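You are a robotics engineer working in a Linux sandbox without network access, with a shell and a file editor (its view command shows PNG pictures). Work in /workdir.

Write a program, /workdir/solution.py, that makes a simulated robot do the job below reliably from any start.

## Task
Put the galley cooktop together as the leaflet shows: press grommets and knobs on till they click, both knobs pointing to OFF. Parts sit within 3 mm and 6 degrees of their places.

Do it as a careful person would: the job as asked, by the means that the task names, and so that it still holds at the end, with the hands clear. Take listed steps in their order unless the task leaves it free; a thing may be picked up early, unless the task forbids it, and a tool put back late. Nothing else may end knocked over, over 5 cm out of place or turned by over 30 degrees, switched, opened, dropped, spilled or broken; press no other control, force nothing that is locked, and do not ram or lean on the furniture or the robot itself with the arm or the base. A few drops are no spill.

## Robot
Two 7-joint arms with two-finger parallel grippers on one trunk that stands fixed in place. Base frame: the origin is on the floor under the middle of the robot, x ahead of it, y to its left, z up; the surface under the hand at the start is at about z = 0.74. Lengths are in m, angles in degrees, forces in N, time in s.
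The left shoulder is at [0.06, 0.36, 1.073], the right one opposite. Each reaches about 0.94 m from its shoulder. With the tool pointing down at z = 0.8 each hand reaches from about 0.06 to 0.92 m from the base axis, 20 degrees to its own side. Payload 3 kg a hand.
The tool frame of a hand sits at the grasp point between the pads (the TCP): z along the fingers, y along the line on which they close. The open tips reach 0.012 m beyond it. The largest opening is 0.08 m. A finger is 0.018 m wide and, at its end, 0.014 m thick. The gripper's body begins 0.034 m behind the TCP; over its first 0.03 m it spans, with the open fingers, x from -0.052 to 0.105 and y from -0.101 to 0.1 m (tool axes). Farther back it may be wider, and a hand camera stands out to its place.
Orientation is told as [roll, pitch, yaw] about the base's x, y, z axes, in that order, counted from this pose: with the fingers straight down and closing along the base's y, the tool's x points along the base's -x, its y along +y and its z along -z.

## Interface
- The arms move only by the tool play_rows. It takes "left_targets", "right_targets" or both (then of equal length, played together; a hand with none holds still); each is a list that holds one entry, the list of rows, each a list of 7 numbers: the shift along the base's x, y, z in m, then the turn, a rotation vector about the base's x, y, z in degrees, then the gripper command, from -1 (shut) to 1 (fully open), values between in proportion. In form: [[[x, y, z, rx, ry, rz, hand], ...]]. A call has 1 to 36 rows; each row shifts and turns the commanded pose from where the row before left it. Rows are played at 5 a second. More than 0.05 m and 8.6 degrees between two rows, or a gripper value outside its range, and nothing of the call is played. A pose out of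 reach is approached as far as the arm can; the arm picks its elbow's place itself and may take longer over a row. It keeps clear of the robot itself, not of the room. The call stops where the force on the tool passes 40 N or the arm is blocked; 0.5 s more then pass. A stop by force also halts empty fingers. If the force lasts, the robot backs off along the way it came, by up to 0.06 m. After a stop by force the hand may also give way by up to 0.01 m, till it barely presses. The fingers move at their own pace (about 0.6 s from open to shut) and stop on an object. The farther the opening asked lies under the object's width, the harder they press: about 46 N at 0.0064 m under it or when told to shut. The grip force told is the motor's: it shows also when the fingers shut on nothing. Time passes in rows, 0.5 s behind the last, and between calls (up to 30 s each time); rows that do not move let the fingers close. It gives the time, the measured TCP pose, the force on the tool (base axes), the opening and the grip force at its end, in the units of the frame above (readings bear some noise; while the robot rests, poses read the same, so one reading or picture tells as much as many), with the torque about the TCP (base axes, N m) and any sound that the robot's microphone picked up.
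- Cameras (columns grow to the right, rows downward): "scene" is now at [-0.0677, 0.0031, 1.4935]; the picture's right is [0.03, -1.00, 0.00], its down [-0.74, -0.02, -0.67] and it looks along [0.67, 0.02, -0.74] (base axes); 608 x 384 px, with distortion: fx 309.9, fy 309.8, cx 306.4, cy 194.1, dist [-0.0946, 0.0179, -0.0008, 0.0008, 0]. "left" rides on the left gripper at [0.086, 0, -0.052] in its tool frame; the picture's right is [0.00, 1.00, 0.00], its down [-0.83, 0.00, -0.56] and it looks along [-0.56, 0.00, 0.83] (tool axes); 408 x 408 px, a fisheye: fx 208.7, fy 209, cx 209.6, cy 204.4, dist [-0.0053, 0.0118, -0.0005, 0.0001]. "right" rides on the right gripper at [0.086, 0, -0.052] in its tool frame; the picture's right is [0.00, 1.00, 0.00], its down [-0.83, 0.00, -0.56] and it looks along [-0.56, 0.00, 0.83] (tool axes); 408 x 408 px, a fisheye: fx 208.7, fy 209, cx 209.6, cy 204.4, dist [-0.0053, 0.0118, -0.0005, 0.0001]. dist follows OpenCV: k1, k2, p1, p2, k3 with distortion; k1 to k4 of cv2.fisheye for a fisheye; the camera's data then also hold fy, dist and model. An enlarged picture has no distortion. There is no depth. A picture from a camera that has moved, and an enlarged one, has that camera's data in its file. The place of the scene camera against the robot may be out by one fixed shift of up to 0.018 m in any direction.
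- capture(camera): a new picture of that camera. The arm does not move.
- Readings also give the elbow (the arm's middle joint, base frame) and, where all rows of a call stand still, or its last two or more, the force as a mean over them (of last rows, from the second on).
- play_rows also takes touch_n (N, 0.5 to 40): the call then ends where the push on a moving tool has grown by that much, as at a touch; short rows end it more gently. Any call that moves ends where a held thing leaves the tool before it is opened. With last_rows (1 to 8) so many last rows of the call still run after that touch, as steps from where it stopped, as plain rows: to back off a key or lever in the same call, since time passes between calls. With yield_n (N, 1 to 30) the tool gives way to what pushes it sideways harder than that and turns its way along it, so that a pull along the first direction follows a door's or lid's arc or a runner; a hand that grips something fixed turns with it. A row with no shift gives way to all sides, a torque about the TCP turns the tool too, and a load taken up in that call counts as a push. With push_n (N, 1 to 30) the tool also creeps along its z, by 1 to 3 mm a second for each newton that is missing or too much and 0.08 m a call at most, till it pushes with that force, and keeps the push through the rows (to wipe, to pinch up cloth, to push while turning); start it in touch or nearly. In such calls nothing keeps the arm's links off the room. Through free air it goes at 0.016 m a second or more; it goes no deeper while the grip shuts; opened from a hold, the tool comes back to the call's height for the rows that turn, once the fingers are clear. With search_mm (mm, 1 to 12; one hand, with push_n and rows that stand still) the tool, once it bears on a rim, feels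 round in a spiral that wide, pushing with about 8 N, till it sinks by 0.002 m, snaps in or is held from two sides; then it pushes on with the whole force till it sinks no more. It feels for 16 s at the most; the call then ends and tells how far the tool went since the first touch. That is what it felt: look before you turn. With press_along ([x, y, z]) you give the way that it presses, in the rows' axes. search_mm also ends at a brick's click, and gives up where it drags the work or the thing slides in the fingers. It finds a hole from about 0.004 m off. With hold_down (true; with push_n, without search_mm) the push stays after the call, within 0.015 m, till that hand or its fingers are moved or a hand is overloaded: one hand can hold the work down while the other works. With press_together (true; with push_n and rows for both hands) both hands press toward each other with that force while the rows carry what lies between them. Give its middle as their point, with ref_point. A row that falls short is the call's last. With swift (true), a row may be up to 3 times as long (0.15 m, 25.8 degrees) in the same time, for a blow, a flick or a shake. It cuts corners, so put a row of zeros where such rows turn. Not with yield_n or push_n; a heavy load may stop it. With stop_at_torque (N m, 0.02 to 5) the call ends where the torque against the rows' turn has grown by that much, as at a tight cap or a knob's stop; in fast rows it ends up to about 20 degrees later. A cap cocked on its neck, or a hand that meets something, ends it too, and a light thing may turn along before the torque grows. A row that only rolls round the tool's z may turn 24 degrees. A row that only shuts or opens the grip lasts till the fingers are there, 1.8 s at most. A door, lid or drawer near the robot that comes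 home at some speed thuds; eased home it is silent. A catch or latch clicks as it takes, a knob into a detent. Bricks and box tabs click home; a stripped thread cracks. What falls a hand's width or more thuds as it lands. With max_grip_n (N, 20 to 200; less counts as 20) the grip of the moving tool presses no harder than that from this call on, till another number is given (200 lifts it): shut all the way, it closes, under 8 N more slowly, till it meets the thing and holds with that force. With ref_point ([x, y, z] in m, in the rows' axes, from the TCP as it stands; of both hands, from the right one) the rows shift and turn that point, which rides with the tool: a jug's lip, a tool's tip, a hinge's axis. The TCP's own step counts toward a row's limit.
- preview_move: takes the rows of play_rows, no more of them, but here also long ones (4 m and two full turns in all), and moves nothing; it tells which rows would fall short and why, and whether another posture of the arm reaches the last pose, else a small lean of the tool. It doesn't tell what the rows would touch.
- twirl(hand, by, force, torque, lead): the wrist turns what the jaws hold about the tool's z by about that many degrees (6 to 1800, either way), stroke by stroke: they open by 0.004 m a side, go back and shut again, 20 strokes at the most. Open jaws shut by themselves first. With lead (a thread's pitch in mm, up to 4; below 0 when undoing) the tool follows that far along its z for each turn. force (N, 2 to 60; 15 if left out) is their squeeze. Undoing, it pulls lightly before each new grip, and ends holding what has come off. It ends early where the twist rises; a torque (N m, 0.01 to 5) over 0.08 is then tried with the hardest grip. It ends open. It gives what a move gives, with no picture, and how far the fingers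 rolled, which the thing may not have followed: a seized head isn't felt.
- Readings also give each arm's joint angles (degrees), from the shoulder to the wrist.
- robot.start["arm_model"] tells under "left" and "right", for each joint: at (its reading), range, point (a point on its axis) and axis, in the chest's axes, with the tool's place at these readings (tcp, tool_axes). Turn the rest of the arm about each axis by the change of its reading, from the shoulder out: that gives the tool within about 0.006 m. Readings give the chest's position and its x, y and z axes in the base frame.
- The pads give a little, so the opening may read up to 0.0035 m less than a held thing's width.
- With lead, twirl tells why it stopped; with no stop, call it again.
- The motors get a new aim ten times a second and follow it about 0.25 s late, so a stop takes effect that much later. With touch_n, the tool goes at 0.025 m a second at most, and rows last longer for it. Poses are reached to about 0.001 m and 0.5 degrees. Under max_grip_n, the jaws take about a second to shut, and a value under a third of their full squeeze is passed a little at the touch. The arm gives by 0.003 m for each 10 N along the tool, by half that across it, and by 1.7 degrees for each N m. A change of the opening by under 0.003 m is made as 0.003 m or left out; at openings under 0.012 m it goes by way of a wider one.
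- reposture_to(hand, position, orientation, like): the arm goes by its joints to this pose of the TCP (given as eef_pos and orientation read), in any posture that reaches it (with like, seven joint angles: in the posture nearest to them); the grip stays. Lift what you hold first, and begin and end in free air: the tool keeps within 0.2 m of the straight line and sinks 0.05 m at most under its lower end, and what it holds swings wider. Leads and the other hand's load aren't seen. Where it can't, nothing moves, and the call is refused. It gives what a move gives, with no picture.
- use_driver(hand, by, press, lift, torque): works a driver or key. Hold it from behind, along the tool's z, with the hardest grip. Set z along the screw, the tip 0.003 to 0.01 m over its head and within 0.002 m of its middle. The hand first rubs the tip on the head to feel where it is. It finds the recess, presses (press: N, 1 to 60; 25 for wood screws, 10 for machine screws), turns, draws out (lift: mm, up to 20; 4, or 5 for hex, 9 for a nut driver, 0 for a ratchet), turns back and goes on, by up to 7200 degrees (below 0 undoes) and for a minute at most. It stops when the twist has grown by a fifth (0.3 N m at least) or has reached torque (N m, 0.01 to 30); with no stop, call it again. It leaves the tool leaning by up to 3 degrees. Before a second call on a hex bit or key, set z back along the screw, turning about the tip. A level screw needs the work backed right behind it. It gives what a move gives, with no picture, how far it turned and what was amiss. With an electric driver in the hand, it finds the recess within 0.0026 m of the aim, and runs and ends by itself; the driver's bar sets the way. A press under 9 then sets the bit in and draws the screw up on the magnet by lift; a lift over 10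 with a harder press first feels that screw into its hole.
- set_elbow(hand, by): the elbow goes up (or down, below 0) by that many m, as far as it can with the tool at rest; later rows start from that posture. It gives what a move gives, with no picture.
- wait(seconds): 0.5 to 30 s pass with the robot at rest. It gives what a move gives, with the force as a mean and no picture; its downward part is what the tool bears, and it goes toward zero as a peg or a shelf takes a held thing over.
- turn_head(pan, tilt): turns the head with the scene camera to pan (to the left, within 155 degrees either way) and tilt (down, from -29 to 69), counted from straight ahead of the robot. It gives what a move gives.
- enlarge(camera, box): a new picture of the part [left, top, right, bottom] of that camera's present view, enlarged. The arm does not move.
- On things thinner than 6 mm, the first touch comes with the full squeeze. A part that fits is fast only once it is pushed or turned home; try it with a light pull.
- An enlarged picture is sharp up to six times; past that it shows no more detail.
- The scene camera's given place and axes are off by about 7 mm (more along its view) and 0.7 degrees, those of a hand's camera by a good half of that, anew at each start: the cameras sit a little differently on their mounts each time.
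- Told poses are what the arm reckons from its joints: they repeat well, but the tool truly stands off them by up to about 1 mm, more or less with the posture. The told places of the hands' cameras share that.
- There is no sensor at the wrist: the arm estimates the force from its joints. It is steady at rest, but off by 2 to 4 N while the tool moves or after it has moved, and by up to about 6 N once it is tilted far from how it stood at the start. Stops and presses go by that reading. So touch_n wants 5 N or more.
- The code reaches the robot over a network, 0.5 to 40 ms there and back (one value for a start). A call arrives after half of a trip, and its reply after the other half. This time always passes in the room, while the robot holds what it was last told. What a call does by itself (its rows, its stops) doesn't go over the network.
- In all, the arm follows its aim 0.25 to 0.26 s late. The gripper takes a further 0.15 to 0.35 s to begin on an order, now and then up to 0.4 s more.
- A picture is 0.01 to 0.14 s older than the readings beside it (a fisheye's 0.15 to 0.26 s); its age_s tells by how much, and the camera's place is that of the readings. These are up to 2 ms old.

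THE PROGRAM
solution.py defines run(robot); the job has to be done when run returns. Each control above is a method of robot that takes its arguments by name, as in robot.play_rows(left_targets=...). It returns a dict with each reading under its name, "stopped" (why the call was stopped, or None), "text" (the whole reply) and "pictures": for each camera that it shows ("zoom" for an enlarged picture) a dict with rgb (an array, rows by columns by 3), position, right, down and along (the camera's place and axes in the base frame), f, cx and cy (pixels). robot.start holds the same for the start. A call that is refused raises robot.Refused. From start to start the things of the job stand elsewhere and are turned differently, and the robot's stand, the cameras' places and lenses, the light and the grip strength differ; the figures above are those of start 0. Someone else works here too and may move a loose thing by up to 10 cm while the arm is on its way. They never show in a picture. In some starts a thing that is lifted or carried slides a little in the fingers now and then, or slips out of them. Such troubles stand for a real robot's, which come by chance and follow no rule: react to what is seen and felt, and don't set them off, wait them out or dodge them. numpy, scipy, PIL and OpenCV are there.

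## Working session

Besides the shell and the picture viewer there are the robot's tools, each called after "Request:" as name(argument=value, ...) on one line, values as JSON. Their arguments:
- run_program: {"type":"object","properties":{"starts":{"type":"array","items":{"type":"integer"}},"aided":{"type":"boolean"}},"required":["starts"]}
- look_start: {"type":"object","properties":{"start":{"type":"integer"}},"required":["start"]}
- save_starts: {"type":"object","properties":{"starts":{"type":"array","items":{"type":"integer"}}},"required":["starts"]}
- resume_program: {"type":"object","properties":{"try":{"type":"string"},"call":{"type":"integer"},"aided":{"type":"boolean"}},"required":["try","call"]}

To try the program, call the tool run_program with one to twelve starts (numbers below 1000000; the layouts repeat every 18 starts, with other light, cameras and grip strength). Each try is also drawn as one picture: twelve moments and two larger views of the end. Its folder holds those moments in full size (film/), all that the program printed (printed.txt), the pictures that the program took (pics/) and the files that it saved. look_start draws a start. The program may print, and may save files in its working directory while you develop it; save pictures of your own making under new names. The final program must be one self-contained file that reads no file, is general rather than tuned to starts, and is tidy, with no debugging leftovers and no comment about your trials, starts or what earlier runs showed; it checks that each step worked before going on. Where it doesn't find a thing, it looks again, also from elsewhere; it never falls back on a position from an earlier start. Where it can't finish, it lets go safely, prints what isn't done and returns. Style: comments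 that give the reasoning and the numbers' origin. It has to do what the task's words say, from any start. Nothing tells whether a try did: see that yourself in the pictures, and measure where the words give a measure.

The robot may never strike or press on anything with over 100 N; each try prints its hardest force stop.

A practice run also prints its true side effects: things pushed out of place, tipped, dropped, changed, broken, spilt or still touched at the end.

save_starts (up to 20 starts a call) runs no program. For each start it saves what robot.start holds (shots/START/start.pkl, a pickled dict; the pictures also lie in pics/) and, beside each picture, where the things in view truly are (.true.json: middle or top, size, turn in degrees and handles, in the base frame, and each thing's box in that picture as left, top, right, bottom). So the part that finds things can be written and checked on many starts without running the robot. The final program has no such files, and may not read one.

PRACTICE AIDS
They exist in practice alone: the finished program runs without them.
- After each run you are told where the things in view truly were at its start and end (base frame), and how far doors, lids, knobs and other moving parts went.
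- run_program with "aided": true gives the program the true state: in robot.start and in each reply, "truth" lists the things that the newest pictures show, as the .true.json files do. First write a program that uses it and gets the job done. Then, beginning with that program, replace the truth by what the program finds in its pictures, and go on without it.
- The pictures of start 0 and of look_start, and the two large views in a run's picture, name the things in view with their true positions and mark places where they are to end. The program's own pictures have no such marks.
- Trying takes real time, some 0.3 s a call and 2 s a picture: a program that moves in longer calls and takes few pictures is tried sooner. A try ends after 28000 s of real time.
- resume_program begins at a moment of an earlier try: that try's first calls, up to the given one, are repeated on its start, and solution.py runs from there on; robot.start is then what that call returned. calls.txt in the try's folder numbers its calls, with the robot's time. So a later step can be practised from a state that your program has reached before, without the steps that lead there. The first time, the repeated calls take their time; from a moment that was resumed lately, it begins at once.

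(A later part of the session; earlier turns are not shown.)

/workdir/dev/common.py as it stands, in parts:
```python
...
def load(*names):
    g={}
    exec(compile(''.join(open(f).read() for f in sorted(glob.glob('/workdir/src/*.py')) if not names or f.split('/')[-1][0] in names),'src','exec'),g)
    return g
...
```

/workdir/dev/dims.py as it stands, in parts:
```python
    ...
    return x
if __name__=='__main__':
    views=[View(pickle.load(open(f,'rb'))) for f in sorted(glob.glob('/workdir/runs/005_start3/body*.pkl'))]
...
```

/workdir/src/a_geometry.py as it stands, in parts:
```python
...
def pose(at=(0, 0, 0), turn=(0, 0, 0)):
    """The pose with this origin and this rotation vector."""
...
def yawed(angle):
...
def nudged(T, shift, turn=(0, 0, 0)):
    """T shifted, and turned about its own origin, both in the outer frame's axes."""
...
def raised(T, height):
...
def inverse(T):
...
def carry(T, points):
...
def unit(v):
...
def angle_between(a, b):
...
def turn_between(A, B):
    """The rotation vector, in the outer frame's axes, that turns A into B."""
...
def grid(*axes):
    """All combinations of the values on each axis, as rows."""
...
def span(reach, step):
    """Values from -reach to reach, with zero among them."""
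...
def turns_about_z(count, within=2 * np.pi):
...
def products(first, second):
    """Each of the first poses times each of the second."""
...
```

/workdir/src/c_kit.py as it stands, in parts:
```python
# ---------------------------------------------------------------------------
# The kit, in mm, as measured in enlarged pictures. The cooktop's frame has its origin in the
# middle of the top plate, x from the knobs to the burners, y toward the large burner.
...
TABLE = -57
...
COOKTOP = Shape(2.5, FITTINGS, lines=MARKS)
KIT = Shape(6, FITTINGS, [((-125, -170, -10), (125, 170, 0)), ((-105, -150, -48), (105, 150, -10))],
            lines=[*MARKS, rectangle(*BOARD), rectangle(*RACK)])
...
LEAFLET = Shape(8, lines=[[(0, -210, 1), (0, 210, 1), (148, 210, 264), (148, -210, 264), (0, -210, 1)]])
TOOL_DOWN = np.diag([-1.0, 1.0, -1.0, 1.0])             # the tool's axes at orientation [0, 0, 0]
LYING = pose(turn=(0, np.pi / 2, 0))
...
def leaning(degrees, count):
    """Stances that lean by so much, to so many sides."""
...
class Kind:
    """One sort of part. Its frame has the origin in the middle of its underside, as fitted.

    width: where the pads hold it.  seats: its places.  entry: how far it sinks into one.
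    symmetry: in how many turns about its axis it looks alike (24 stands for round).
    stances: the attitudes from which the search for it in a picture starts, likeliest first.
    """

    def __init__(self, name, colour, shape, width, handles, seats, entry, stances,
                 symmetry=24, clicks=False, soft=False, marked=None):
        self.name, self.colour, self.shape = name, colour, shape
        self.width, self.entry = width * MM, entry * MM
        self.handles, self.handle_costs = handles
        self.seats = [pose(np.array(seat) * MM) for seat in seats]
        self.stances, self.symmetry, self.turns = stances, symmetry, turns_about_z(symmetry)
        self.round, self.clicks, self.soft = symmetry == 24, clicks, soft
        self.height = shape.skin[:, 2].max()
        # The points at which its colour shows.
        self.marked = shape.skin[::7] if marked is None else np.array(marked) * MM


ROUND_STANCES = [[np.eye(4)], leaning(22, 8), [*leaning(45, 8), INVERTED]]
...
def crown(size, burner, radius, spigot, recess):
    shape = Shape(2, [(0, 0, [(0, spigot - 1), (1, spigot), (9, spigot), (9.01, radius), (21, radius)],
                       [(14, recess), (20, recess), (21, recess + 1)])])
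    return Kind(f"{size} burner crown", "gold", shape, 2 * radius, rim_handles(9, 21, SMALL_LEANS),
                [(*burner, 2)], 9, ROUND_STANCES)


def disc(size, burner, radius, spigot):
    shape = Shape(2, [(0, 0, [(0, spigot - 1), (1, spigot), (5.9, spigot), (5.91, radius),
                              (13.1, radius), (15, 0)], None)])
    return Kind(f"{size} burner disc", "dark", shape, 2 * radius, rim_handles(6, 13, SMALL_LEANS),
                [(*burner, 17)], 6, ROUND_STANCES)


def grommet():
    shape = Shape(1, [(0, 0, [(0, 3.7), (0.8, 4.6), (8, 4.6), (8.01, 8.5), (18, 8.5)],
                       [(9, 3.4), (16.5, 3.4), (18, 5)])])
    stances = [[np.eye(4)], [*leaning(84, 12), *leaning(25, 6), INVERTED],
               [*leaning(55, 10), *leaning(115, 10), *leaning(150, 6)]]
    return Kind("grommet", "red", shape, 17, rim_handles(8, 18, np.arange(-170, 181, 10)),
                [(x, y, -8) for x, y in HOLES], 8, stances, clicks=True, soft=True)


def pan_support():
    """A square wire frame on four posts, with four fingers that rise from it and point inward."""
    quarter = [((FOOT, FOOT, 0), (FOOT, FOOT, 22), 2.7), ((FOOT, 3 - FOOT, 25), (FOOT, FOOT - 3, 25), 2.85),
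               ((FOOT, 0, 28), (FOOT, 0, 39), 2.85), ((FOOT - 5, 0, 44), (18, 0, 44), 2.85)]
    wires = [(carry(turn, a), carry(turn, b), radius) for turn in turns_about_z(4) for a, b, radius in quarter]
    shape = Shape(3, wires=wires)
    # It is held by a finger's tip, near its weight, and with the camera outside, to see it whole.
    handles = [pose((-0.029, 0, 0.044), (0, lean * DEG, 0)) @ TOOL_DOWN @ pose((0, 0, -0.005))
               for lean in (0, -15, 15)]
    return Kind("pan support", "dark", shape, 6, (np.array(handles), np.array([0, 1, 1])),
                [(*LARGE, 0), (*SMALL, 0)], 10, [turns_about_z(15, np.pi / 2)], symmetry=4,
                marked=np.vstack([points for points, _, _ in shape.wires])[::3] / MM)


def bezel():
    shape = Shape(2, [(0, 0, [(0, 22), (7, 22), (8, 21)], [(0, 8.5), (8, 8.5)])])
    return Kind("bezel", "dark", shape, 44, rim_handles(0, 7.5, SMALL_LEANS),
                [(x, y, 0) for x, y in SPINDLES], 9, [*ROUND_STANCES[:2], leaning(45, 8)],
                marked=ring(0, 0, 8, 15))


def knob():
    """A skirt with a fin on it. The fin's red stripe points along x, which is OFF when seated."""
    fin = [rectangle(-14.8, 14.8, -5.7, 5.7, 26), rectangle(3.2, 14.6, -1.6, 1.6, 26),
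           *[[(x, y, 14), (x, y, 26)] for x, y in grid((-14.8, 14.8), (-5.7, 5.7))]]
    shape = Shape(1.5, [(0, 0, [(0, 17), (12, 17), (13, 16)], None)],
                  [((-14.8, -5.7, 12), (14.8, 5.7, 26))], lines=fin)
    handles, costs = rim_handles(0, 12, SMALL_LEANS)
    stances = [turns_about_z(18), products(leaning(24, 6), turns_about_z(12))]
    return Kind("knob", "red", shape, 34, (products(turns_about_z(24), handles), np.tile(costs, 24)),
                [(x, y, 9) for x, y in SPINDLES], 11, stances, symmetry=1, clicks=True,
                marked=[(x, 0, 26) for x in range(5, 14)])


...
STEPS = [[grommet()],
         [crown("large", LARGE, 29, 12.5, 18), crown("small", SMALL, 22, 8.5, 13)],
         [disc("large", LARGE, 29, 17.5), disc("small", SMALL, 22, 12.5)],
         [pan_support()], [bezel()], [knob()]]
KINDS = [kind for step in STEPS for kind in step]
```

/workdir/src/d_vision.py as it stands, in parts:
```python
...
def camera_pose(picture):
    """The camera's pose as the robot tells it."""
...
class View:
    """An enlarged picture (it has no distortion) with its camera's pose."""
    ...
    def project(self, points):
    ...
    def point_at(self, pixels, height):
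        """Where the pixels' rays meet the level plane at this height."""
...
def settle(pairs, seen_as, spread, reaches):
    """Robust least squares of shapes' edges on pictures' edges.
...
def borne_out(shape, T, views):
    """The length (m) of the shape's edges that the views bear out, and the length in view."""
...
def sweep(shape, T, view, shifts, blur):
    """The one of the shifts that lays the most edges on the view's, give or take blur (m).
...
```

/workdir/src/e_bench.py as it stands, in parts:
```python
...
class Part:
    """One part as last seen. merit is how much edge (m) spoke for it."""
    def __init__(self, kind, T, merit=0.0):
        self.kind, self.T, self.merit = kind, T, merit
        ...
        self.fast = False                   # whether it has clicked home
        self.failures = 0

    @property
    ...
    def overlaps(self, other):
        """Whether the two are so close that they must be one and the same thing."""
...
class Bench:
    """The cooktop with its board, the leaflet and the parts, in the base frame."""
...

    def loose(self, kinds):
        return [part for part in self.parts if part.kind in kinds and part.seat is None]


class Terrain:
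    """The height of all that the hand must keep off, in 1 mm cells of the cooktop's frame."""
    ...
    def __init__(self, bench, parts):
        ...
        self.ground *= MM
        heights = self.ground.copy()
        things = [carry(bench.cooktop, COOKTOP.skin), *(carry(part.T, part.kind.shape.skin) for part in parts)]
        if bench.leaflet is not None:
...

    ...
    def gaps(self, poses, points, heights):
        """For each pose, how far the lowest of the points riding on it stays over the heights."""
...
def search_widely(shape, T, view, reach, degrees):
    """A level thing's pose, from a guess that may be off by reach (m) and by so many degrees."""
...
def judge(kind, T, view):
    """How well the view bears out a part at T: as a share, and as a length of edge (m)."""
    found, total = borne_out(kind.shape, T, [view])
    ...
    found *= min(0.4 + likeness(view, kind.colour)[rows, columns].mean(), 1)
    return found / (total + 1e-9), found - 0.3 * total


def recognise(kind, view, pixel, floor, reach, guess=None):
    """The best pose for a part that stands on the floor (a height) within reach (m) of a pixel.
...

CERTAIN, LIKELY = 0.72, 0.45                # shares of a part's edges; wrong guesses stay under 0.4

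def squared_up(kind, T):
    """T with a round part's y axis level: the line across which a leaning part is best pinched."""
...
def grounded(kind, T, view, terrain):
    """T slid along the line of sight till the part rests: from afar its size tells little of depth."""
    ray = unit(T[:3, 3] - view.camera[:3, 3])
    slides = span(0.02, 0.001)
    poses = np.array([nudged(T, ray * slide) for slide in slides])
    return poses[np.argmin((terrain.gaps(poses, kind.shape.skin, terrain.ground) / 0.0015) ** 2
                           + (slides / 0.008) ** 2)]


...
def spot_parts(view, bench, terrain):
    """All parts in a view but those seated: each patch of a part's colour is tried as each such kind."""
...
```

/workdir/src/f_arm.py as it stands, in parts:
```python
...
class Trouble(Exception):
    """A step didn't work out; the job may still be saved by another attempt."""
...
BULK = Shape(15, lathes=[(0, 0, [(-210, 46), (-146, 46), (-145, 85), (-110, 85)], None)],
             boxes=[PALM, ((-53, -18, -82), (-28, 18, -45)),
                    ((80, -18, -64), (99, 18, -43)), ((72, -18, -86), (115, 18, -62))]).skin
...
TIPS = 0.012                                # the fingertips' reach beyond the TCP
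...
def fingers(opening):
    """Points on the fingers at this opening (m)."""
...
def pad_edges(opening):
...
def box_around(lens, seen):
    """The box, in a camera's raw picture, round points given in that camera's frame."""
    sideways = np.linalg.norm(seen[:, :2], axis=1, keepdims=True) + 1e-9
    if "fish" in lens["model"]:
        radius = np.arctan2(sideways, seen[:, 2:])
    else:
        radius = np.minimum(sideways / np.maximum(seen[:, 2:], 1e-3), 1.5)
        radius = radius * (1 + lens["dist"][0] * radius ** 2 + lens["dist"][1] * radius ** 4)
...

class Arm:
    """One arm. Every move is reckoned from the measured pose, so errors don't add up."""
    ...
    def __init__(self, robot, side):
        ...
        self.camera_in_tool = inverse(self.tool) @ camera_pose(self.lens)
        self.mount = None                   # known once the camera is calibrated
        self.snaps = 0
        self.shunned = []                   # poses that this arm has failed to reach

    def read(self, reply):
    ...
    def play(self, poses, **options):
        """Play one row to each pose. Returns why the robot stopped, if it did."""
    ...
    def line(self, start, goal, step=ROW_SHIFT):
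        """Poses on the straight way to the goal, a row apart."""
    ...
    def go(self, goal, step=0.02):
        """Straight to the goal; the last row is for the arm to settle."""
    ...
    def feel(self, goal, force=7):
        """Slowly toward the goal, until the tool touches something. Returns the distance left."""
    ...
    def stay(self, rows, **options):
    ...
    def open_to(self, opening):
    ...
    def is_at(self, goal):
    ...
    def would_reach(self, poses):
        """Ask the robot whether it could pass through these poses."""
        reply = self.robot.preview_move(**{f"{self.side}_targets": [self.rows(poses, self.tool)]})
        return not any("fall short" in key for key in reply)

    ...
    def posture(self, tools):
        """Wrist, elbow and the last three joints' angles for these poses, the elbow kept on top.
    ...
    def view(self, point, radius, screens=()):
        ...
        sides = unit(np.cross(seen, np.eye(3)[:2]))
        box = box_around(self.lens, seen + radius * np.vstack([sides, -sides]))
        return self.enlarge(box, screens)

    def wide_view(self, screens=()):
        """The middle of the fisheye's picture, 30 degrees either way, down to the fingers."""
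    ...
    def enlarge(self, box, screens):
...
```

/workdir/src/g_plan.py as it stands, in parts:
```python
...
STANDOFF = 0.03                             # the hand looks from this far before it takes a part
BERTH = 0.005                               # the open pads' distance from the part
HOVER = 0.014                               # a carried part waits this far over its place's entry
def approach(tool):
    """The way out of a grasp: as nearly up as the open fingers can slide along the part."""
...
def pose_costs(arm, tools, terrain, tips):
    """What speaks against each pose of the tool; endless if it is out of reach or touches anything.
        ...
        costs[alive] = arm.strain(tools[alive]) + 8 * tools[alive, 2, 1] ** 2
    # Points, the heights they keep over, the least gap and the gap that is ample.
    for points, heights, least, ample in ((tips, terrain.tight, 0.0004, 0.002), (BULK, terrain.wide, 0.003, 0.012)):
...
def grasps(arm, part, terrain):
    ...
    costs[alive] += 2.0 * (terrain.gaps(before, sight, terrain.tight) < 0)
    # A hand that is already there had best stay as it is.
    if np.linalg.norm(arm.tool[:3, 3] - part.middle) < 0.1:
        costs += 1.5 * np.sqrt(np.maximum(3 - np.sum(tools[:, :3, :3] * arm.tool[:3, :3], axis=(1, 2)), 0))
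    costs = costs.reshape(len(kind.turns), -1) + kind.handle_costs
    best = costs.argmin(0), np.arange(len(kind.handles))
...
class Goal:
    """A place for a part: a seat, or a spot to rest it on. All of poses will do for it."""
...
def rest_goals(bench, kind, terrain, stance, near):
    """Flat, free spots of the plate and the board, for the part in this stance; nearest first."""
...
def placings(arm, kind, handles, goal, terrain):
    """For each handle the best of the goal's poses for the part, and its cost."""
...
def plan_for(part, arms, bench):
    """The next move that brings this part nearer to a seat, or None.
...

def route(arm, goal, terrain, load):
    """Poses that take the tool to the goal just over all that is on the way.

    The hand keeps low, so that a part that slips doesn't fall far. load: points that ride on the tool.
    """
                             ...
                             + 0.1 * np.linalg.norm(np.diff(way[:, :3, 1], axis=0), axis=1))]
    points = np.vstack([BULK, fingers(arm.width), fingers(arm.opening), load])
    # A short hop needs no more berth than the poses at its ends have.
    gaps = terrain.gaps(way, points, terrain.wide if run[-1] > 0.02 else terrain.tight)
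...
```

```bash
cd /workdir; python - <<'E'
import re
def sub(f,a,b,n=1):
    s=open(f).read(); assert s.count(a)>=1,(f,a); open(f,'w').write(s.replace(a,b) if n==0 else s.replace(a,b,n))
# kit
f='src/c_kit.py'
sub(f,'''    stances: the attitudes from which the search for it in a picture starts, likeliest first.
''','''    stances: the attitudes from which the search for it in a picture starts, likeliest first.
    clarity: the share of its edges that pictures usually show; the others are too faint.
''')
sub(f,'seats, entry, stances,\n','seats, entry, stances, clarity,\n')
sub(f,'self.name, self.colour, self.shape = name, colour, shape','self.name, self.colour, self.shape, self.clarity = name, colour, shape, clarity')
sub(f,'[(*burner, 2)], 9, ROUND_STANCES)','[(*burner, 2)], 9, ROUND_STANCES, 0.6)')
sub(f,'[(*burner, 17)], 6, ROUND_STANCES)','[(*burner, 17)], 6, ROUND_STANCES, 0.8)')
sub(f,'8, stances, clicks=True, soft=True)','8, stances, 0.66, clicks=True, soft=True)')
sub(f,'[turns_about_z(15, np.pi / 2)], symmetry=4,','[turns_about_z(15, np.pi / 2)], 0.8, symmetry=4,')
sub(f,'[*ROUND_STANCES[:2], leaning(45, 8)],\n','[*ROUND_STANCES[:2], leaning(45, 8)], 0.77,\n')
sub(f,'11, stances, symmetry=1','11, stances, 0.63, symmetry=1')
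f='src/e_bench.py'
sub(f,'''        self.failures = 0
''','')
sub(f,'''    return found / (total + 1e-9), found - 0.3 * total''','''    return found / (kind.clarity * total + 1e-9), found / kind.clarity - 0.7 * total''')
sub(f,'''"""How well the view bears out a part at T: as a share, and as a length of edge (m)."""''','''"""How well the view bears out a part at T: as a score (1 is usual), and as a length of edge (m)."""''')
sub(f,'CERTAIN, LIKELY = 0.72, 0.45                # shares of a part\'s edges; wrong guesses stay under 0.4','CERTAIN, LIKELY = 0.95, 0.75')
sub(f,'''    ray = unit(T[:3, 3] - view.camera[:3, 3])
    slides = span(0.02, 0.001)
    poses = np.array([nudged(T, ray * slide) for slide in slides])
    return poses[np.argmin((terrain.gaps(poses, kind.shape.skin, terrain.ground) / 0.0015) ** 2
                           + (slides / 0.008) ** 2)]''','''    ray = T[:3, 3] - view.camera[:3, 3]
    slides = span(0.03, 0.001)              # as shares of the distance, which its size gives to 1 %
    poses = np.array([nudged(T, ray * slide) for slide in slides])
    # A part may rest on another one; then no slide brings it down, and it stays as it was seen.
    afloat = np.minimum((terrain.gaps(poses, kind.shape.skin, terrain.sure) / 0.001) ** 2, 6)
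    return poses[np.argmin(afloat + (slides / 0.012) ** 2)]''')
sub(f,'''        heights = self.ground.copy()
''','''        self.sure = cv2.erode(self.ground, np.ones((5, 5), np.uint8))     # edges are known to 2 mm
        heights = self.ground.copy()
''')
sub(f,'''    def loose(self, kinds):
        return [part for part in self.parts if part.kind in kinds and part.seat is None]
''','''    def missing(self):
        """The kinds of which a part hasn't been found."""
        return [kind for kind in KINDS if sum(part.kind is kind for part in self.parts) < len(kind.seats)]

    def take_in(self, sightings):
        """Add what was seen. Of two sightings at one spot, or too many of a kind, the best count."""
        loose = [part for part in self.parts if part.seat is None] + sightings
        self.parts = [part for part in self.parts if part.seat is not None]
        for part in sorted(loose, key=lambda part: -part.merit):
            if part.kind in self.missing() and not any(part.overlaps(other) for other in self.parts):
                self.parts.append(part)

    def shift(self, change):
        """Correct all poses alike."""
        self.cooktop = change @ self.cooktop
        self.leaflet = None if self.leaflet is None else change @ self.leaflet
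        for part in self.parts:
            part.T = change @ part.T
''')
f='src/f_arm.py'
sub(f,'''        self.snaps = 0
''','''        self.load = self.hold = None        # the part in the hand, and its pose in the tool's frame
        self.snaps = 0
''')
sub(f,'''        box = box_around(self.lens, seen + radius * np.vstack([sides, -sides]))
        return self.enlarge(box, screens)
''','''        box = box_around(self.lens, seen + radius * np.vstack([sides, -sides]))
        return self.enlarge(box, screens)
''')
sub(f,'''    if "fish" in lens["model"]:
        radius = np.arctan2(sideways, seen[:, 2:])
''','''    if "fish" in lens["model"]:
        # Farther out the palm fills the picture, and an enlargement would be stretched thin.
        radius = np.minimum(np.arctan2(sideways, seen[:, 2:]), 42 * DEG)
''')
f='src/g_plan.py'
sub(f,'''    # A hand that is already there had best stay as it is.
    if np.linalg.norm(arm.tool[:3, 3] - part.middle) < 0.1:
        costs += 1.5 * np.sqrt(np.maximum(3 - np.sum(tools[:, :3, :3] * arm.tool[:3, :3], axis=(1, 2)), 0))
''','')
sub(f,'''    # Points, the heights they keep over''','''    # A hand that is already there had best stay turned as it is.
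    there = np.linalg.norm(tools[:, :3, 3] - arm.tool[:3, 3], axis=1) < 0.05
    costs[there] += 2 * np.linalg.norm(tools[there, :3, :3] - arm.tool[:3, :3], axis=(1, 2)) - 1
    # Points, the heights they keep over''')
sub(f,'''def route(arm, goal, terrain, load):''','''def cheapest(arms, tools, terrain, opening, extra=0.0):
    """The arm and the one of these poses that suit best, or None."""
    costs = np.array([pose_costs(arm, tools, terrain, fingers(opening)) + extra for arm in arms])
    arm, tool = np.unravel_index(costs.argmin(), costs.shape)
    return (arms[arm], tools[tool]) if np.isfinite(costs.min()) else None


def vantage(arms, point, distance, terrain):
    """An arm and a pose from which its camera looks steeply down on the point, or None."""
    leans = [pose(turn=(0, lean * DEG, 0)) @ TOOL_DOWN for lean in (34, 17, 0, -17)]
    cameras = products(turns_about_z(24), leans) @ arms[0].camera_in_tool
    cameras[:, :3, 3] = point - distance * cameras[:, :3, 2]
    sight = np.outer(np.linspace(0, distance - 0.04, 40), UP)
    extra = 8 * angle_between(cameras[:, :3, 2], -UP) + 10 * (terrain.gaps(cameras, sight, terrain.wide) < 0)
    return cheapest(arms, cameras @ inverse(arms[0].camera_in_tool), terrain, 0.08, extra)


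def route(arm, goal, terrain):''')
sub(f,''' so that a part that slips doesn't fall far. load: points that ride on the tool.''',''' so that a part that slips doesn't fall far.''')
sub(f,'''    points = np.vstack([BULK, fingers(arm.width), fingers(arm.opening), load])
''','''    load = [] if arm.load is None else [carry(arm.hold, arm.load.kind.shape.skin)]
    points = np.vstack([BULK, fingers(arm.width), fingers(arm.opening), *load])
''')
E
cat > src/h_job.py <<'E'
# ---------------------------------------------------------------------------
# Looking round
# ---------------------------------------------------------------------------

PLATE_HEIGHT = 0.74 - TABLE * MM


def block(x0, x1, y0, y1):
    """The corners of a block of the cooktop's frame, from the table up to the parts' tops."""
    return grid((x0, x1), (y0, y1), (TABLE * MM, 0.01))


class Head:
    """The scene camera. The cooktop is its yardstick, so its own faulty place doesn't matter."""

    def __init__(self, robot, bench):
        self.robot, self.bench = robot, bench
        self.lens = None
        self.cooktop_seen = None            # the cooktop's pose in this camera's frame

    def view(self, points, screens=()):
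        """An enlarged picture that holds these points."""
        told = camera_pose(self.lens)
        camera = told if self.cooktop_seen is None else self.bench.cooktop @ inverse(self.cooktop_seen)
        box = box_around(self.lens, carry(inverse(camera), points))
        picture = self.robot.enlarge(camera="scene", box=box)["pictures"]["zoom"]
        return View(picture, inverse(told) @ camera, screens)

    def find_cooktop(self):
        # First straight at the worktop between the shoulders, then round about.
        for pan, tilt in ((4, 53), (4, 42), (24, 50), (-16, 50)):
            self.robot.turn_head(pan=pan, tilt=tilt)
            self.lens = self.robot.capture(camera="scene")["pictures"]["scene"]
            raw = View(self.lens)
            T = pose(raw.point_at(raw.centre, PLATE_HEIGHT))
            T = search_widely(KIT, T, self.view(carry(T, block(-0.25, 0.45, -0.45, 0.45))), 0.25, 15)
            view = self.view(carry(T, block(-0.15, 0.15, -0.2, 0.2)))
            T = search_widely(KIT, T, view, 0.016, 2.5)
            T = fit(KIT, T, [view], [20, 20, 20, 1, 1, 1], [8, 8, 6, 5, 4, 3, 2, 2, 1.5, 1, 1])
            found, total = borne_out(KIT, T, [view])
            if found > 0.45 * total:
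                self.cooktop_seen = inverse(view.camera) @ T
                middle = view.point_at(view.project(T[:3, 3]), PLATE_HEIGHT)
                self.bench.cooktop = pose(middle, (0, 0, np.arctan2(T[1, 0], T[0, 0])))
                return
        raise Trouble("the cooktop isn't to be seen")

    def find_leaflet(self):
        """It matters only as something to keep off."""
        cooktop = self.bench.cooktop
        view = self.view(carry(cooktop, grid((0.15, 0.55), (-0.33, 0.33), (TABLE * MM, 0.21))), [(KIT, cooktop)])
        T = search_widely(LEAFLET, cooktop @ pose((0.25, 0, TABLE * MM)), view, 0.12, 15)
        T = fit(LEAFLET, T, [view], [5, 5, 0.1, 0.01, 0.01, 2], [4, 3, 2])
        found, total = borne_out(LEAFLET, T, [view])
        self.bench.leaflet = T if found > 0.45 * total else None

    def find_parts(self):
        """Look for the loose parts anew, in six overlapping pictures of the board and round it."""
        bench = self.bench
        bench.parts = [part for part in bench.parts if part.seat is not None]
        terrain, screens = Terrain(bench, []), [(KIT, bench.cooktop), *bench.screens()]
        for y0, y1 in ((-0.56, -0.14), (0.14, 0.56), (-0.21, 0.21)):
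            for x0, x1 in ((-0.22, 0.06), (-0.02, 0.28)):
                view = self.view(carry(bench.cooktop, block(x0, x1, y0, y1)), screens)
                bench.take_in(spot_parts(view, bench, terrain))


def calibrate(arm, cooktop):
    """Find how the hand's camera truly sits, and with that the cooktop's true pose.

    The pads, whose place in the tool is known, give the camera's place; the level plate its lean.
    """
    pads, pad_view = pad_edges(arm.width), arm.view(arm.tool[:3, 3], arm.width / 2 + 0.02)
    pad_view.screens = []
    told, plate_view = pad_view.told, arm.wide_view()
    shifts = grid(span(0.009, 0.0005), span(0.009, 0.0005), [0]) @ told[:3, :3].T
    seen = fit(pads, sweep(pads, arm.tool, pad_view, shifts, 0.0004)[1], [pad_view],
               [4, 4, 4, 0.1, 0.1, 0.1], [2, 1.5, 1, 1])
    camera = plate_view.camera = arm.tool @ inverse(seen) @ told
    cooktop = search_widely(COOKTOP, cooktop, plate_view, 0.04, 2.5)

    def poses(x):
        return camera @ pose(x[:3], x[3:6]), nudged(cooktop, x[6:9], (0, 0, x[9]))

    def seen_as(x):
        camera, cooktop = poses(x)
        return inverse(camera) @ arm.tool, inverse(camera) @ cooktop

    camera, cooktop = poses(settle([(pads, pad_view), (COOKTOP, plate_view)], seen_as,
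                                   [0.003] * 3 + [0.6 * DEG] * 3 + [0.005, 0.005, 0.001, 1.5 * DEG],
                                   np.array([3, 3, 3, 2, 2, 1.5, 1.5, 1, 1, 0.7, 0.7]) * MM))
    pad_view.camera = plate_view.camera = camera
    for shape, T, view in ((pads, arm.tool, pad_view), (COOKTOP, cooktop, plate_view)):
        found, total = borne_out(shape, T, [view])
        if found <= 0.4 * total:
            raise Trouble(f"the {arm.side} camera doesn't show the pads and the cooktop clearly")
    arm.mount = inverse(told) @ camera
    return cooktop


def look_at(arm, part, bench):
    """Correct a part's pose from close by. False if it isn't where it was thought to be."""
    kind = part.kind
    view = arm.view(part.middle, kind.shape.radius + 0.012, [(KIT, bench.cooktop), *bench.screens(part)])
    floor = carry(part.T, kind.shape.skin)[:, 2].min()
    score, _, T = recognise(kind, view, view.project(part.middle), floor, 0.012, guess=part.T)
    if score < LIKELY:
        return False
    part.T = squared_up(kind, grounded(kind, T, view, Terrain(bench, [])))
    return True


def look_at_load(arm, view):
    """Correct the pose of the part in the hand. False if the hand doesn't hold it."""
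    kind = arm.load.kind
    # Rubber is squeezed to the opening; that reads 0.8 mm under it, as the pads give.
    squeezed = np.diag([1, min((arm.width + 0.0008) / kind.width, 1) if kind.soft else 1, 1, 1])
    # Between the pads it can only slide, swing about the line on which they close, and spin.
    axes, best = arm.tool[:3, :3], (0.0, -np.inf, None)
    shifts = grid(span(0.007, 0.0007), [0], span(0.007, 0.0007)) @ axes.T
    for swings in ([0], (-10, 10, -20, 20, -35, 35, -55, 55, -80, 80)):
        for swing in swings:
            T = arm.tool @ pose((0, 0, 0.005), (0, swing * DEG, 0)) @ pose((0, 0, -0.005)) @ arm.hold
            T = sweep(kind.shape, arm.tool @ squeezed @ inverse(arm.tool) @ T, view, shifts, 0.0006)[1]
            T = fit(kind.shape, T, [view], [3, 1, 3, 2, 10, 4], [2.5, 2, 1.5, 1, 1, 0.7, 0.5], axes)
            best = max(best, (*judge(kind, T, view), T), key=lambda result: result[1])
        if best[0] > CERTAIN:
            break
    if best[0] < LIKELY:
        return False
    hold = inverse(squeezed) @ inverse(arm.tool) @ best[2]
    arm.hold = pose(hold[:3, 3], Rotation.from_matrix(hold[:3, :3]).as_rotvec())
    return True


def drift_at(point, views, bench):
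    """How the cooktop and what is on it stand off their known poses, as seen from this posture.

    The told pose of the tool errs by a millimetre, differently from place to place.
    """
    things = [(COOKTOP, bench.cooktop), *((part.kind.shape, part.T) for part in bench.parts if part.seat is not None)]

    def drift(x):
        return pose(point + x[:3], (0, 0, x[3])) @ pose(-point)

    cameras = [inverse(view.camera) for view in views]
    return drift(settle([(shape, view) for shape, _ in things for view in views],
                        lambda x: [camera @ drift(x) @ T for _, T in things for camera in cameras],
                        [0.0012, 0.0012, 0.0005, 0.2 * DEG], np.array([2, 1.5, 1, 0.7]) * MM))


def offset(kind, T, wanted):
    """How far a part stands off a pose: distance (m) and angle, but for turns that don't show."""
    distance = np.linalg.norm(carry(T, kind.shape.middle) - carry(wanted, kind.shape.middle))
    if kind.round:
        return distance, angle_between(T[:3, 2], wanted[:3, 2])
    return distance, min(np.linalg.norm(turn_between(T, wanted @ turn)) for turn in kind.turns)


# ---------------------------------------------------------------------------
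# The job
# ---------------------------------------------------------------------------

class Job:
    def __init__(self, robot):
        self.bench = Bench()
        self.head = Head(robot, self.bench)
        self.arms = [Arm(robot, "left"), Arm(robot, "right")]

    # -- getting about

    def terrain(self, without=None):
        if self.bench.cooktop is None:
            return None
        return Terrain(self.bench, [part for part in self.bench.parts if part is not without])

    def park(self, arm):
        """Out to its side: clear of the work, of the other arm and of the head's view."""
        goal = pose((0.36, 0.72 * arm.sign, 1.1)) @ TOOL_DOWN
        if np.linalg.norm(arm.tool[:3, 3] - goal[:3, 3]) > 0.05:
            arm.play(route(arm, goal, self.terrain(arm.load)))

    def travel(self, arm, goal):
        for other in self.arms:
            if other is not arm:
                self.park(other)
        stopped = arm.play([*route(arm, goal, self.terrain(arm.load)), goal])
        if not stopped and not arm.is_at(goal):
            stopped = arm.go(goal)
        if stopped:
            raise Trouble(f"the {arm.side} arm was stopped: {stopped}")
        if not arm.is_at(goal):
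            arm.shunned.append(goal)
            raise Trouble(f"the {arm.side} arm didn't reach its goal")

    def draw_back(self, arm, opening):
        """Open the fingers and take them up and away."""
        arm.open_to(opening)
        arm.load = None
        arm.go(nudged(arm.tool, approach(arm.tool) * STANDOFF))

    # -- finding

    def prepare(self):
        for arm in self.arms:
            self.park(arm)
        self.head.find_cooktop()
        self.head.find_leaflet()
        self.head.find_parts()
        for arm in self.arms:
            # The camera looks across the plate at both burners; failing that, from the front.
            for place, yaw in (((0, 0.08, 0.07), -90), ((-0.03, 0.05, 0.09), -45), ((-0.03, 0.08, 0.09), 0)):
                arm.opening = 0.06
                try:
                    self.travel(arm, self.bench.cooktop @ pose(np.multiply(place, (1, arm.sign, 1)))
                                @ yawed(arm.sign * yaw * DEG) @ TOOL_DOWN)
                    self.bench.shift(calibrate(arm, self.bench.cooktop) @ inverse(self.bench.cooktop))
                    break
                except Trouble as trouble:
                    print(f"Trying from elsewhere: {trouble}.")
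            else:
                raise Trouble(f"the {arm.side} camera can't be calibrated")
        self.search_by_hand()

    def survey(self):
        for arm in self.arms:
            self.park(arm)
        self.head.find_leaflet()
        self.head.find_parts()
        self.search_by_hand()

    def search_by_hand(self):
        """Look from above for what the head didn't see: first where the cooktop and shoulders hide things."""
        bench = self.bench
        for x, y in ((0.18, -0.12), (0.18, 0.12), (-0.1, -0.42), (0.14, -0.42), (0.02, -0.27), (-0.15, -0.1),
                     (-0.15, 0.1), (0.02, -0.56), (0.02, 0), (-0.08, 0.3), (0.14, 0.3), (-0.08, 0.5), (0.14, 0.5)):
            if not bench.missing():
                return
            choice = vantage(self.arms, carry(bench.cooktop, (x, y, TABLE * MM)), 0.3, self.terrain())
            if choice is None:
                continue
            arm, tool = choice
            try:
                self.travel(arm, tool)
            except Trouble as trouble:
                print(f"Leaving out a look: {trouble}.")
                continue
            seated = [(part.kind.shape, part.T) for part in bench.parts if part.seat is not None]
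            bench.take_in(spot_parts(arm.wide_view([(KIT, bench.cooktop), *seated]), bench, Terrain(bench, [])))

    # -- taking a part

    def plan(self, part, arms):
        """The best plan for the part whose poses the robot says it can reach, or None."""
        for _ in range(6):
            plan = plan_for(part, arms, self.bench)
            if plan is None:
                return None
            arm, way = plan.arm, [plan.arm.tool]
            for tool in (plan.grasp, plan.target @ plan.handle):
                way += list(arm.swing(way[-1], tool, 9)[1:])
                if not arm.would_reach(way[1:]):
                    arm.shunned.append(tool)
                    break
            else:
                return plan
        return None

    def take(self, part, plan):
        """Go to the part, look, adjust, and grip it. Returns the plan as it then stands."""
        kind = part.kind
        for _ in range(4):
            arm, waited = plan.arm, plan.grasp
            arm.opening = kind.width + 2 * BERTH
            self.travel(arm, nudged(waited, approach(waited) * STANDOFF))
            if not look_at(arm, part, self.bench):
                raise Trouble(f"the {kind.name} isn't where it was seen")
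            plan = self.plan(part, [arm]) or self.plan(part, self.arms)
            if plan is None:
                raise Trouble(f"there is no way to take the {kind.name}")
            if plan.arm is arm and np.linalg.norm(plan.grasp[:3, 3] - waited[:3, 3]) < 0.012 \
                    and np.linalg.norm(turn_between(plan.grasp, waited)) < 18 * DEG:
                break
        else:
            raise Trouble(f"the {kind.name} looks different each time")

        arm.go(nudged(plan.grasp, approach(plan.grasp) * 0.02))
        if arm.feel(plan.grasp) > 0.003:
            arm.shunned.append(plan.grasp)
            self.draw_back(arm, arm.opening)
            raise Trouble(f"the fingers met something on their way to the {kind.name}")
        # Rubber is squeezed by 2 mm (5 N), so that it stays round enough to go into its hole.
        arm.open_to(kind.width - 0.002 if kind.soft else 0)
        if abs(arm.width - kind.width) > 0.004 or arm.grip < 1.5:
            self.draw_back(arm, max(arm.width, kind.width) + 2 * BERTH)
            raise Trouble(f"the grip on the {kind.name} isn't right")
        # The pads have drawn it to the middle.
        arm.load, arm.hold = part, inverse(arm.tool) @ part.T
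        arm.hold = pose((0, -carry(arm.hold, plan.handle[:3, 3])[1], 0)) @ arm.hold
        return plan

    # -- setting it down

    def aim(self, arm, goal, target):
        """Hover over the target and measure both the part in the hand and its place.

        Returns the goal, the target and the tool's pose that brings the part there.
        """
        part, kind, bench = arm.load, arm.load.kind, self.bench
        for _ in range(4):
            height = HOVER + (0 if goal.seat is None else kind.entry)
            self.travel(arm, raised(target, height) @ inverse(arm.hold))
            middle = carry(raised(target, height / 2), kind.shape.middle)
            close = arm.view(middle, kind.shape.radius + height / 2 + 0.004, bench.screens(part))
            if not look_at_load(arm, close):
                raise Trouble(f"the {kind.name} isn't to be seen in the hand")
            goal, target = replan(arm, goal, bench)
            change = arm.tool @ arm.hold @ inverse(raised(target, height))
            if np.linalg.norm(carry(change, middle) - middle) < 0.005 \
                    and np.linalg.norm(turn_between(change, np.eye(4))) < 5 * DEG:
                break
        else:
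            raise Trouble(f"the {kind.name} keeps shifting in the hand")
        drift = np.eye(4)
        if goal.seat is not None:
            close.screens.append((kind.shape, arm.tool @ arm.hold))
            drift = drift_at(target[:3, 3], [close, arm.wide_view(close.screens[1:])], bench)
        return goal, target, drift @ target @ inverse(arm.hold)

    def lower(self, arm, tool, entry):
        """Lower the load into its place. False if it stays on the rim."""
        arm.go(raised(tool, entry + 0.003))
        arm.feel(raised(tool, -0.002))
        if entry and arm.tool[2, 3] - tool[2, 3] > entry / 2:
            arm.stay(3, push_n=10, search_mm=4, press_along=[0, 0, -1])
        return arm.tool[2, 3] - tool[2, 3] < max(entry / 2, 0.003)

    def put(self, arm, goal, target):
        """Bring the part in the hand to its goal, let go, and look how it stands."""
        part, kind, snaps = arm.load, arm.load.kind, arm.snaps
        for _ in range(3):
            goal, target, tool = self.aim(arm, goal, target)
            if self.lower(arm, tool, 0 if goal.seat is None else kind.entry):
                break
            arm.go(raised(arm.tool, HOVER))
        else:
            arm.shunned.append(tool)
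            raise Trouble(f"the {kind.name} doesn't go into its place")
        wanted = part.T = tool @ arm.hold
        self.draw_back(arm, kind.width + 2 * BERTH)
        if not look_at(arm, part, self.bench):
            raise Trouble(f"the {kind.name} isn't where it was set down")
        if goal.seat is not None:
            if not is_seated(kind, part.T, wanted):
                raise Trouble(f"the {kind.name} doesn't sit right")
            part.T, part.seat = target, goal.seat
            part.fast = not kind.clicks or arm.snaps > snaps

    def press(self, part):
        """Press a seated part home with the shut fingertips, till it clicks."""
        kind = part.kind
        # A leaning hand presses with the lower edge of its fingertips, 9 mm off their middle.
        tips = [pose(turn=(0, lean * DEG, 0)) @ TOOL_DOWN @ pose((0.008 * np.sign(lean), 0, -TIPS))
                for lean in (0, -12, 12, -24, 24)]
        tools = products(part.T @ pose((0, 0, kind.height)) @ turns_about_z(24), tips)
        choice = cheapest(self.arms, tools, self.terrain(part), 0, 20 * angle_between(tools[:, :3, 2], -UP))
        if choice is None:
            raise Trouble(f"the {kind.name} can't be reached to press it")
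        arm, tool = choice
        snaps, arm.opening = arm.snaps, 0
        self.travel(arm, raised(tool, 0.016))
        arm.feel(raised(tool, -0.003))
        touched = arm.tool
        if abs(touched[2, 3] - tool[2, 3]) < 0.004 and arm.snaps == snaps:
            arm.stay(10, push_n=30, press_along=[0, 0, -1])
            if arm.snaps == snaps:
                # The arm gives 3 mm for each 10 N, so 6 mm more bring it from 30 N to its limit.
                arm.play(arm.line(arm.tool, raised(arm.tool, -0.006), 0.001))
        arm.go(raised(touched, STANDOFF))
        part.fast = arm.snaps > snaps
        if not part.fast:
            part.seat = None
            raise Trouble(f"the {kind.name} didn't click")

    def let_go(self):
        """Leave no part in a hand: rest it on a free spot, or else on what is under it."""
        for arm in self.arms:
            if arm.load is not None and arm.grip > 1.5 and arm.width > arm.load.kind.width - 0.004:
                try:
                    self.put(arm, *replan(arm, None, self.bench))
                except Trouble as trouble:
                    print(f"Setting it down where it is: {trouble}.")
                    if arm.load is not None:
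                        arm.feel(raised(arm.tool, -0.15))
            if arm.load is not None:
                self.draw_back(arm, max(arm.width, arm.load.kind.width) + 2 * BERTH)

    # -- the leaflet's steps

    def undone(self, kinds):
        """The names of these kinds' parts that aren't fast in their places, one for each."""
        return [kind.name for kind in kinds
                for _ in range(len(kind.seats) - sum(part.fast for part in self.bench.parts if part.kind is kind))]

    def advance(self, kinds):
        """Do the next thing that these kinds need."""
        parts = [part for part in self.bench.parts if part.kind in kinds and not part.fast]
        for part in parts:
            if part.seat is not None:
                return self.press(part)
        # Parts that must be turned the most suit the fewest seats, so they choose first.
        for part in sorted(parts, key=lambda part: part.T[2, 2]):
            plan = self.plan(part, self.arms)
            if plan is not None:
                plan = self.take(part, plan)
                return self.put(plan.arm, plan.goal, plan.target)
        raise Trouble("no part that is needed next can be taken" if parts else "a part is missing")

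    def assemble(self):
        for kinds in STEPS:
            troubles = 0
            # Up to three moves and a press for each part, and as many again to make good mishaps.
            for _ in range(8 * len(self.undone(kinds))):
                if not self.undone(kinds):
                    break
                try:
                    self.advance(kinds)
                except Trouble as trouble:
                    troubles += 1
                    if troubles > 6:
                        raise
                    print(f"Looking round again: {trouble}.")
                    self.let_go()
                    self.survey()
            if self.undone(kinds):
                raise Trouble("the parts don't get into their places")

    def work(self):
        try:
            self.prepare()
            self.assemble()
        except Trouble as trouble:
            print(f"Giving up: {trouble}.")
            self.let_go()
        for arm in self.arms:
            self.park(arm)
        undone = self.undone(KINDS)
        print(f"Not fitted: {', '.join(undone)}." if undone else "The cooktop is put together.")


def is_seated(kind, T, wanted):
    distance, angle = offset(kind, T, wanted)
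    return distance < 0.004 and angle < 5 * DEG


def replan(arm, goal, bench):
    """The goal and target for the part in the hand as it is now held: this goal, or a rest."""
    part, kind = arm.load, arm.load.kind
    terrain = Terrain(bench, [other for other in bench.parts if other is not part])
    # The fingertips may come down first by 2 mm; the part drops that far into its place.
    handle = [inverse(arm.hold) @ np.eye(4)]
    goals = [] if goal is None else [goal]
    for group in (lambda: goals, lambda: rest_goals(bench, kind, terrain, np.eye(4), arm.tool[:3, 3]),
                  lambda: rest_goals(bench, kind, terrain, LYING, arm.tool[:3, 3])):
        for goal in group():
            lifted = Goal(pose((0, 0, 0.002)) @ goal.poses, goal.cost, goal.seat)
            targets, costs = placings(arm, kind, handle, lifted, terrain)
            if np.isfinite(costs[0]):
                return goal, raised(targets[0], -0.002)
    raise Trouble(f"there is no place for the {kind.name} as it is held")


def run(robot):
    Job(robot).work()
E
cat > dev/tail.py <<'E'


# ===== development harness =====
import pickle, time, traceback, sys
MODE = @MODE@
class Recorder:
    def __init__(s, robot):
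        s.robot, s.start, s.Refused, s.n, s.clock = robot, robot.start, robot.Refused, 0, 0
        s.f = open('rec.pkl', 'wb'); s.dump('start', {}, robot.start)
    def dump(s, name, kw, r):
        r = dict(r)
        if r.get('pictures'):
            r['pictures'] = {k: dict(p, rgb=cv2.imencode('.png', np.asarray(p['rgb']))[1]) for k, p in r['pictures'].items()}
        pickle.dump((name, kw, r), s.f); s.f.flush()
    def __getattr__(s, name):
        def call(**kw):
            r = getattr(s.robot, name)(**kw); s.n += 1; s.clock = r.get('clock', s.clock); s.dump(name, kw, r)
            if r.get('stopped') or r.get('heard') or 'fall short' in r['text']:
                log('   !', name, {k: v for k, v in kw.items() if 'targets' not in k}, str(r.get('stopped'))[:110], r.get('heard', ''), r['text'][:250] if name == 'preview_move' else '')
            return r
        return call
LOG = None; ROBOT = None; CPU0 = time.process_time()
def log(*a):
    print(f'[{ROBOT.n} {ROBOT.clock:.0f}s cpu{time.process_time()-CPU0:.0f}]', *a, file=LOG, flush=True)
def vec(T):
    return f'{(T[:3,3]*1000).round(1).tolist()} {(Rotation.from_matrix(T[:3,:3]).as_rotvec()/DEG).round(1).tolist()}'
def tvec(T):
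    return f'{(T[:3,3]*1000).round(1).tolist()} rpy{Rotation.from_matrix((T@TOOL_DOWN)[:3,:3]).as_euler("xyz",degrees=True).round(0).tolist()}'
def pstr(p):
    return f'{p.kind.name} mid{(p.middle*1000).round(1).tolist()} tilt{angle_between(p.T[:3,2],UP)/DEG:.0f} merit{p.merit*1000:.0f}'
def wrap(owner, name, before=None, after=None):
    f = owner[name] if isinstance(owner, dict) else getattr(owner, name)
    def w(*a, **k):
        c = before(*a, **k) if before else None
        r = f(*a, **k)
        if after: after(r, c, *a, **k)
        return r
    owner.__setitem__(name, w) if isinstance(owner, dict) else setattr(owner, name, w)
G = globals(); LAST = {}
def keep(r, c, kind, T, view):
    if r[1] > LAST.get('m', -9): LAST.update(m=r[1], s=r[0])
wrap(G, 'judge', after=keep)
wrap(Head, 'find_cooktop', after=lambda r, c, h: log('cooktop', vec(h.bench.cooktop)))
wrap(Head, 'find_leaflet', after=lambda r, c, h: log('leaflet', None if h.bench.leaflet is None else vec(h.bench.leaflet)))
wrap(Head, 'find_parts', after=lambda r, c, h: log('parts', *['\n      ' + pstr(p) for p in h.bench.parts if p.seat is None], '\n   missing', [k.name for k in h.bench.missing()]))
wrap(Job, 'search_by_hand', before=lambda j: j.bench.missing(), after=lambda r, c, j: c and log('by hand', *['\n      ' + pstr(p) for p in j.bench.parts if p.seat is None], '\n   missing', [k.name for k in j.bench.missing()]))
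wrap(G, 'calibrate', after=lambda r, c, arm, T: log('calibrated', arm.side, 'mount', vec(arm.mount), 'cooktop', vec(r)))
wrap(G, 'look_at', before=lambda arm, p, b: (LAST.clear(), p.middle)[1], after=lambda r, c, arm, p, b: log('  look', r, f'score {LAST.get("s",0):.2f}', pstr(p), 'moved', ((p.middle - c) * 1000).round(1).tolist()))
wrap(G, 'look_at_load', before=lambda arm, v: (LAST.clear(), arm.hold)[1], after=lambda r, c, arm, v: log('  load', r, f'score {LAST.get("s",0):.2f}', 'w', arm.width, 'shift', ((carry(arm.hold, arm.load.kind.shape.middle) - carry(c, arm.load.kind.shape.middle)) * 1000).round(1).tolist(), 'turn', (turn_between(c, arm.hold) / DEG).round(1).tolist()))
wrap(G, 'drift_at', after=lambda r, c, p, v, b: log('  drift', ((carry(r, p) - p) * 1000).round(1).tolist(), round(np.arctan2(r[1, 0], r[0, 0]) / DEG, 2)))
wrap(Job, 'plan', after=lambda r, c, j, p, arms: log(' plan', pstr(p), None if r is None else f'{r.arm.side} cost {r.cost:.1f} seat {r.goal.seat} grasp {tvec(r.grasp)} place {tvec(r.target @ r.handle)}'))
wrap(Job, 'take', after=lambda r, c, j, p, plan: log('  gripped', r.arm.width, r.arm.grip, 'off', ((r.arm.tool - r.grasp)[:3, 3] * 1000).round(1).tolist()))
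wrap(Job, 'lower', after=lambda r, c, j, arm, tool, entry: log('  lowered', r, 'off', ((arm.tool - tool)[:3, 3] * 1000).round(1).tolist()))
wrap(G, 'offset', after=lambda r, c, *a: log(f'  offset {r[0]*1000:.1f} mm {r[1]/DEG:.1f} deg'))
wrap(Job, 'press', before=lambda j, p: log(' press', pstr(p)))
def state(j):
    b = j.bench
    return dict(cooktop=b.cooktop, leaflet=b.leaflet, parts=[dict(p.__dict__, kind=KINDS.index(p.kind)) for p in b.parts], seen=j.head.cooktop_seen,
                lens=dict(j.head.lens, rgb=np.zeros(j.head.lens['rgb'].shape[:2] + (0,))),
                arms=[dict({k: v for k, v in a.__dict__.items() if k != 'robot'}, lens=dict(a.lens, rgb=np.zeros((408, 408, 0)))) for a in j.arms])
def restore(robot, S):
    j = Job.__new__(Job); j.bench = b = Bench(); j.head = Head(robot, b); j.head.lens, j.head.cooktop_seen = S['lens'], S['seen']
    b.cooktop, b.leaflet = S['cooktop'], S['leaflet']; j.arms = []
    for d in S['parts']:
        p = Part(None, None); p.__dict__.update(d, kind=KINDS[d['kind']]); b.parts.append(p)
    for d in S['arms']:
        a = Arm.__new__(Arm); a.__dict__.update(d, robot=robot); j.arms.append(a)
    return j
STATES = {}
def checkpoint(j, *a):
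    STATES[ROBOT.n] = pickle.dumps(state(j)); log('== advance')
    if isinstance(ROBOT, Recorder): pickle.dump(STATES, open('states.pkl', 'wb'))
wrap(Job, 'advance', before=checkpoint)
_print = print
def print(*a, **k):
    _print(*a, **k)
    if 'file' not in k: log('PRINT', *a)
def run(robot, recorded=True):
    global LOG, ROBOT
    ROBOT = robot = Recorder(robot) if recorded else robot
    LOG = open('log.txt', 'w') if recorded else sys.stdout
    try:
        if 'state' in MODE:
            job = restore(robot, pickle.loads(MODE['state'])); job.prepare = lambda: None; ROBOT.n = MODE['call']
        else:
            job = Job(robot)
        if 'steps' in MODE: del STEPS[MODE['steps']:]
        if MODE.get('steps') == 0: wrap(Job, 'assemble', before=checkpoint)
        job.work()
    except Exception:
        print(traceback.format_exc()[-1500:])
    log('end')
E
cat > build.py <<'E'
"""build.py final | dev [steps=N] [resume=RUN:CALL]"""
import glob, sys, pickle
def source(): return ''.join(open(f).read() for f in sorted(glob.glob('/workdir/src/*.py')))
if __name__ == '__main__':
    s = source()
    if sys.argv[1] == 'dev':
        mode = {}
        for a in sys.argv[2:]:
            k, v = a.split('=')
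            if k == 'resume':
                run, call = v.split(':'); mode['call'] = int(call)
                mode['state'] = pickle.load(open(f'/workdir/runs/{run}/states.pkl', 'rb'))[int(call)]
            else: mode[k] = int(v)
        s += open('/workdir/dev/tail.py').read().replace('@MODE@', repr(mode))
    compile(s, 'solution.py', 'exec'); open('/workdir/solution.py', 'w').write(s); print(len(s.split('\n')), 'lines')
E
python build.py dev steps=0; python -m pyflakes solution.py 2>&1 | head
```

```text
1789 lines
python3.13: No module named pyflakes
```

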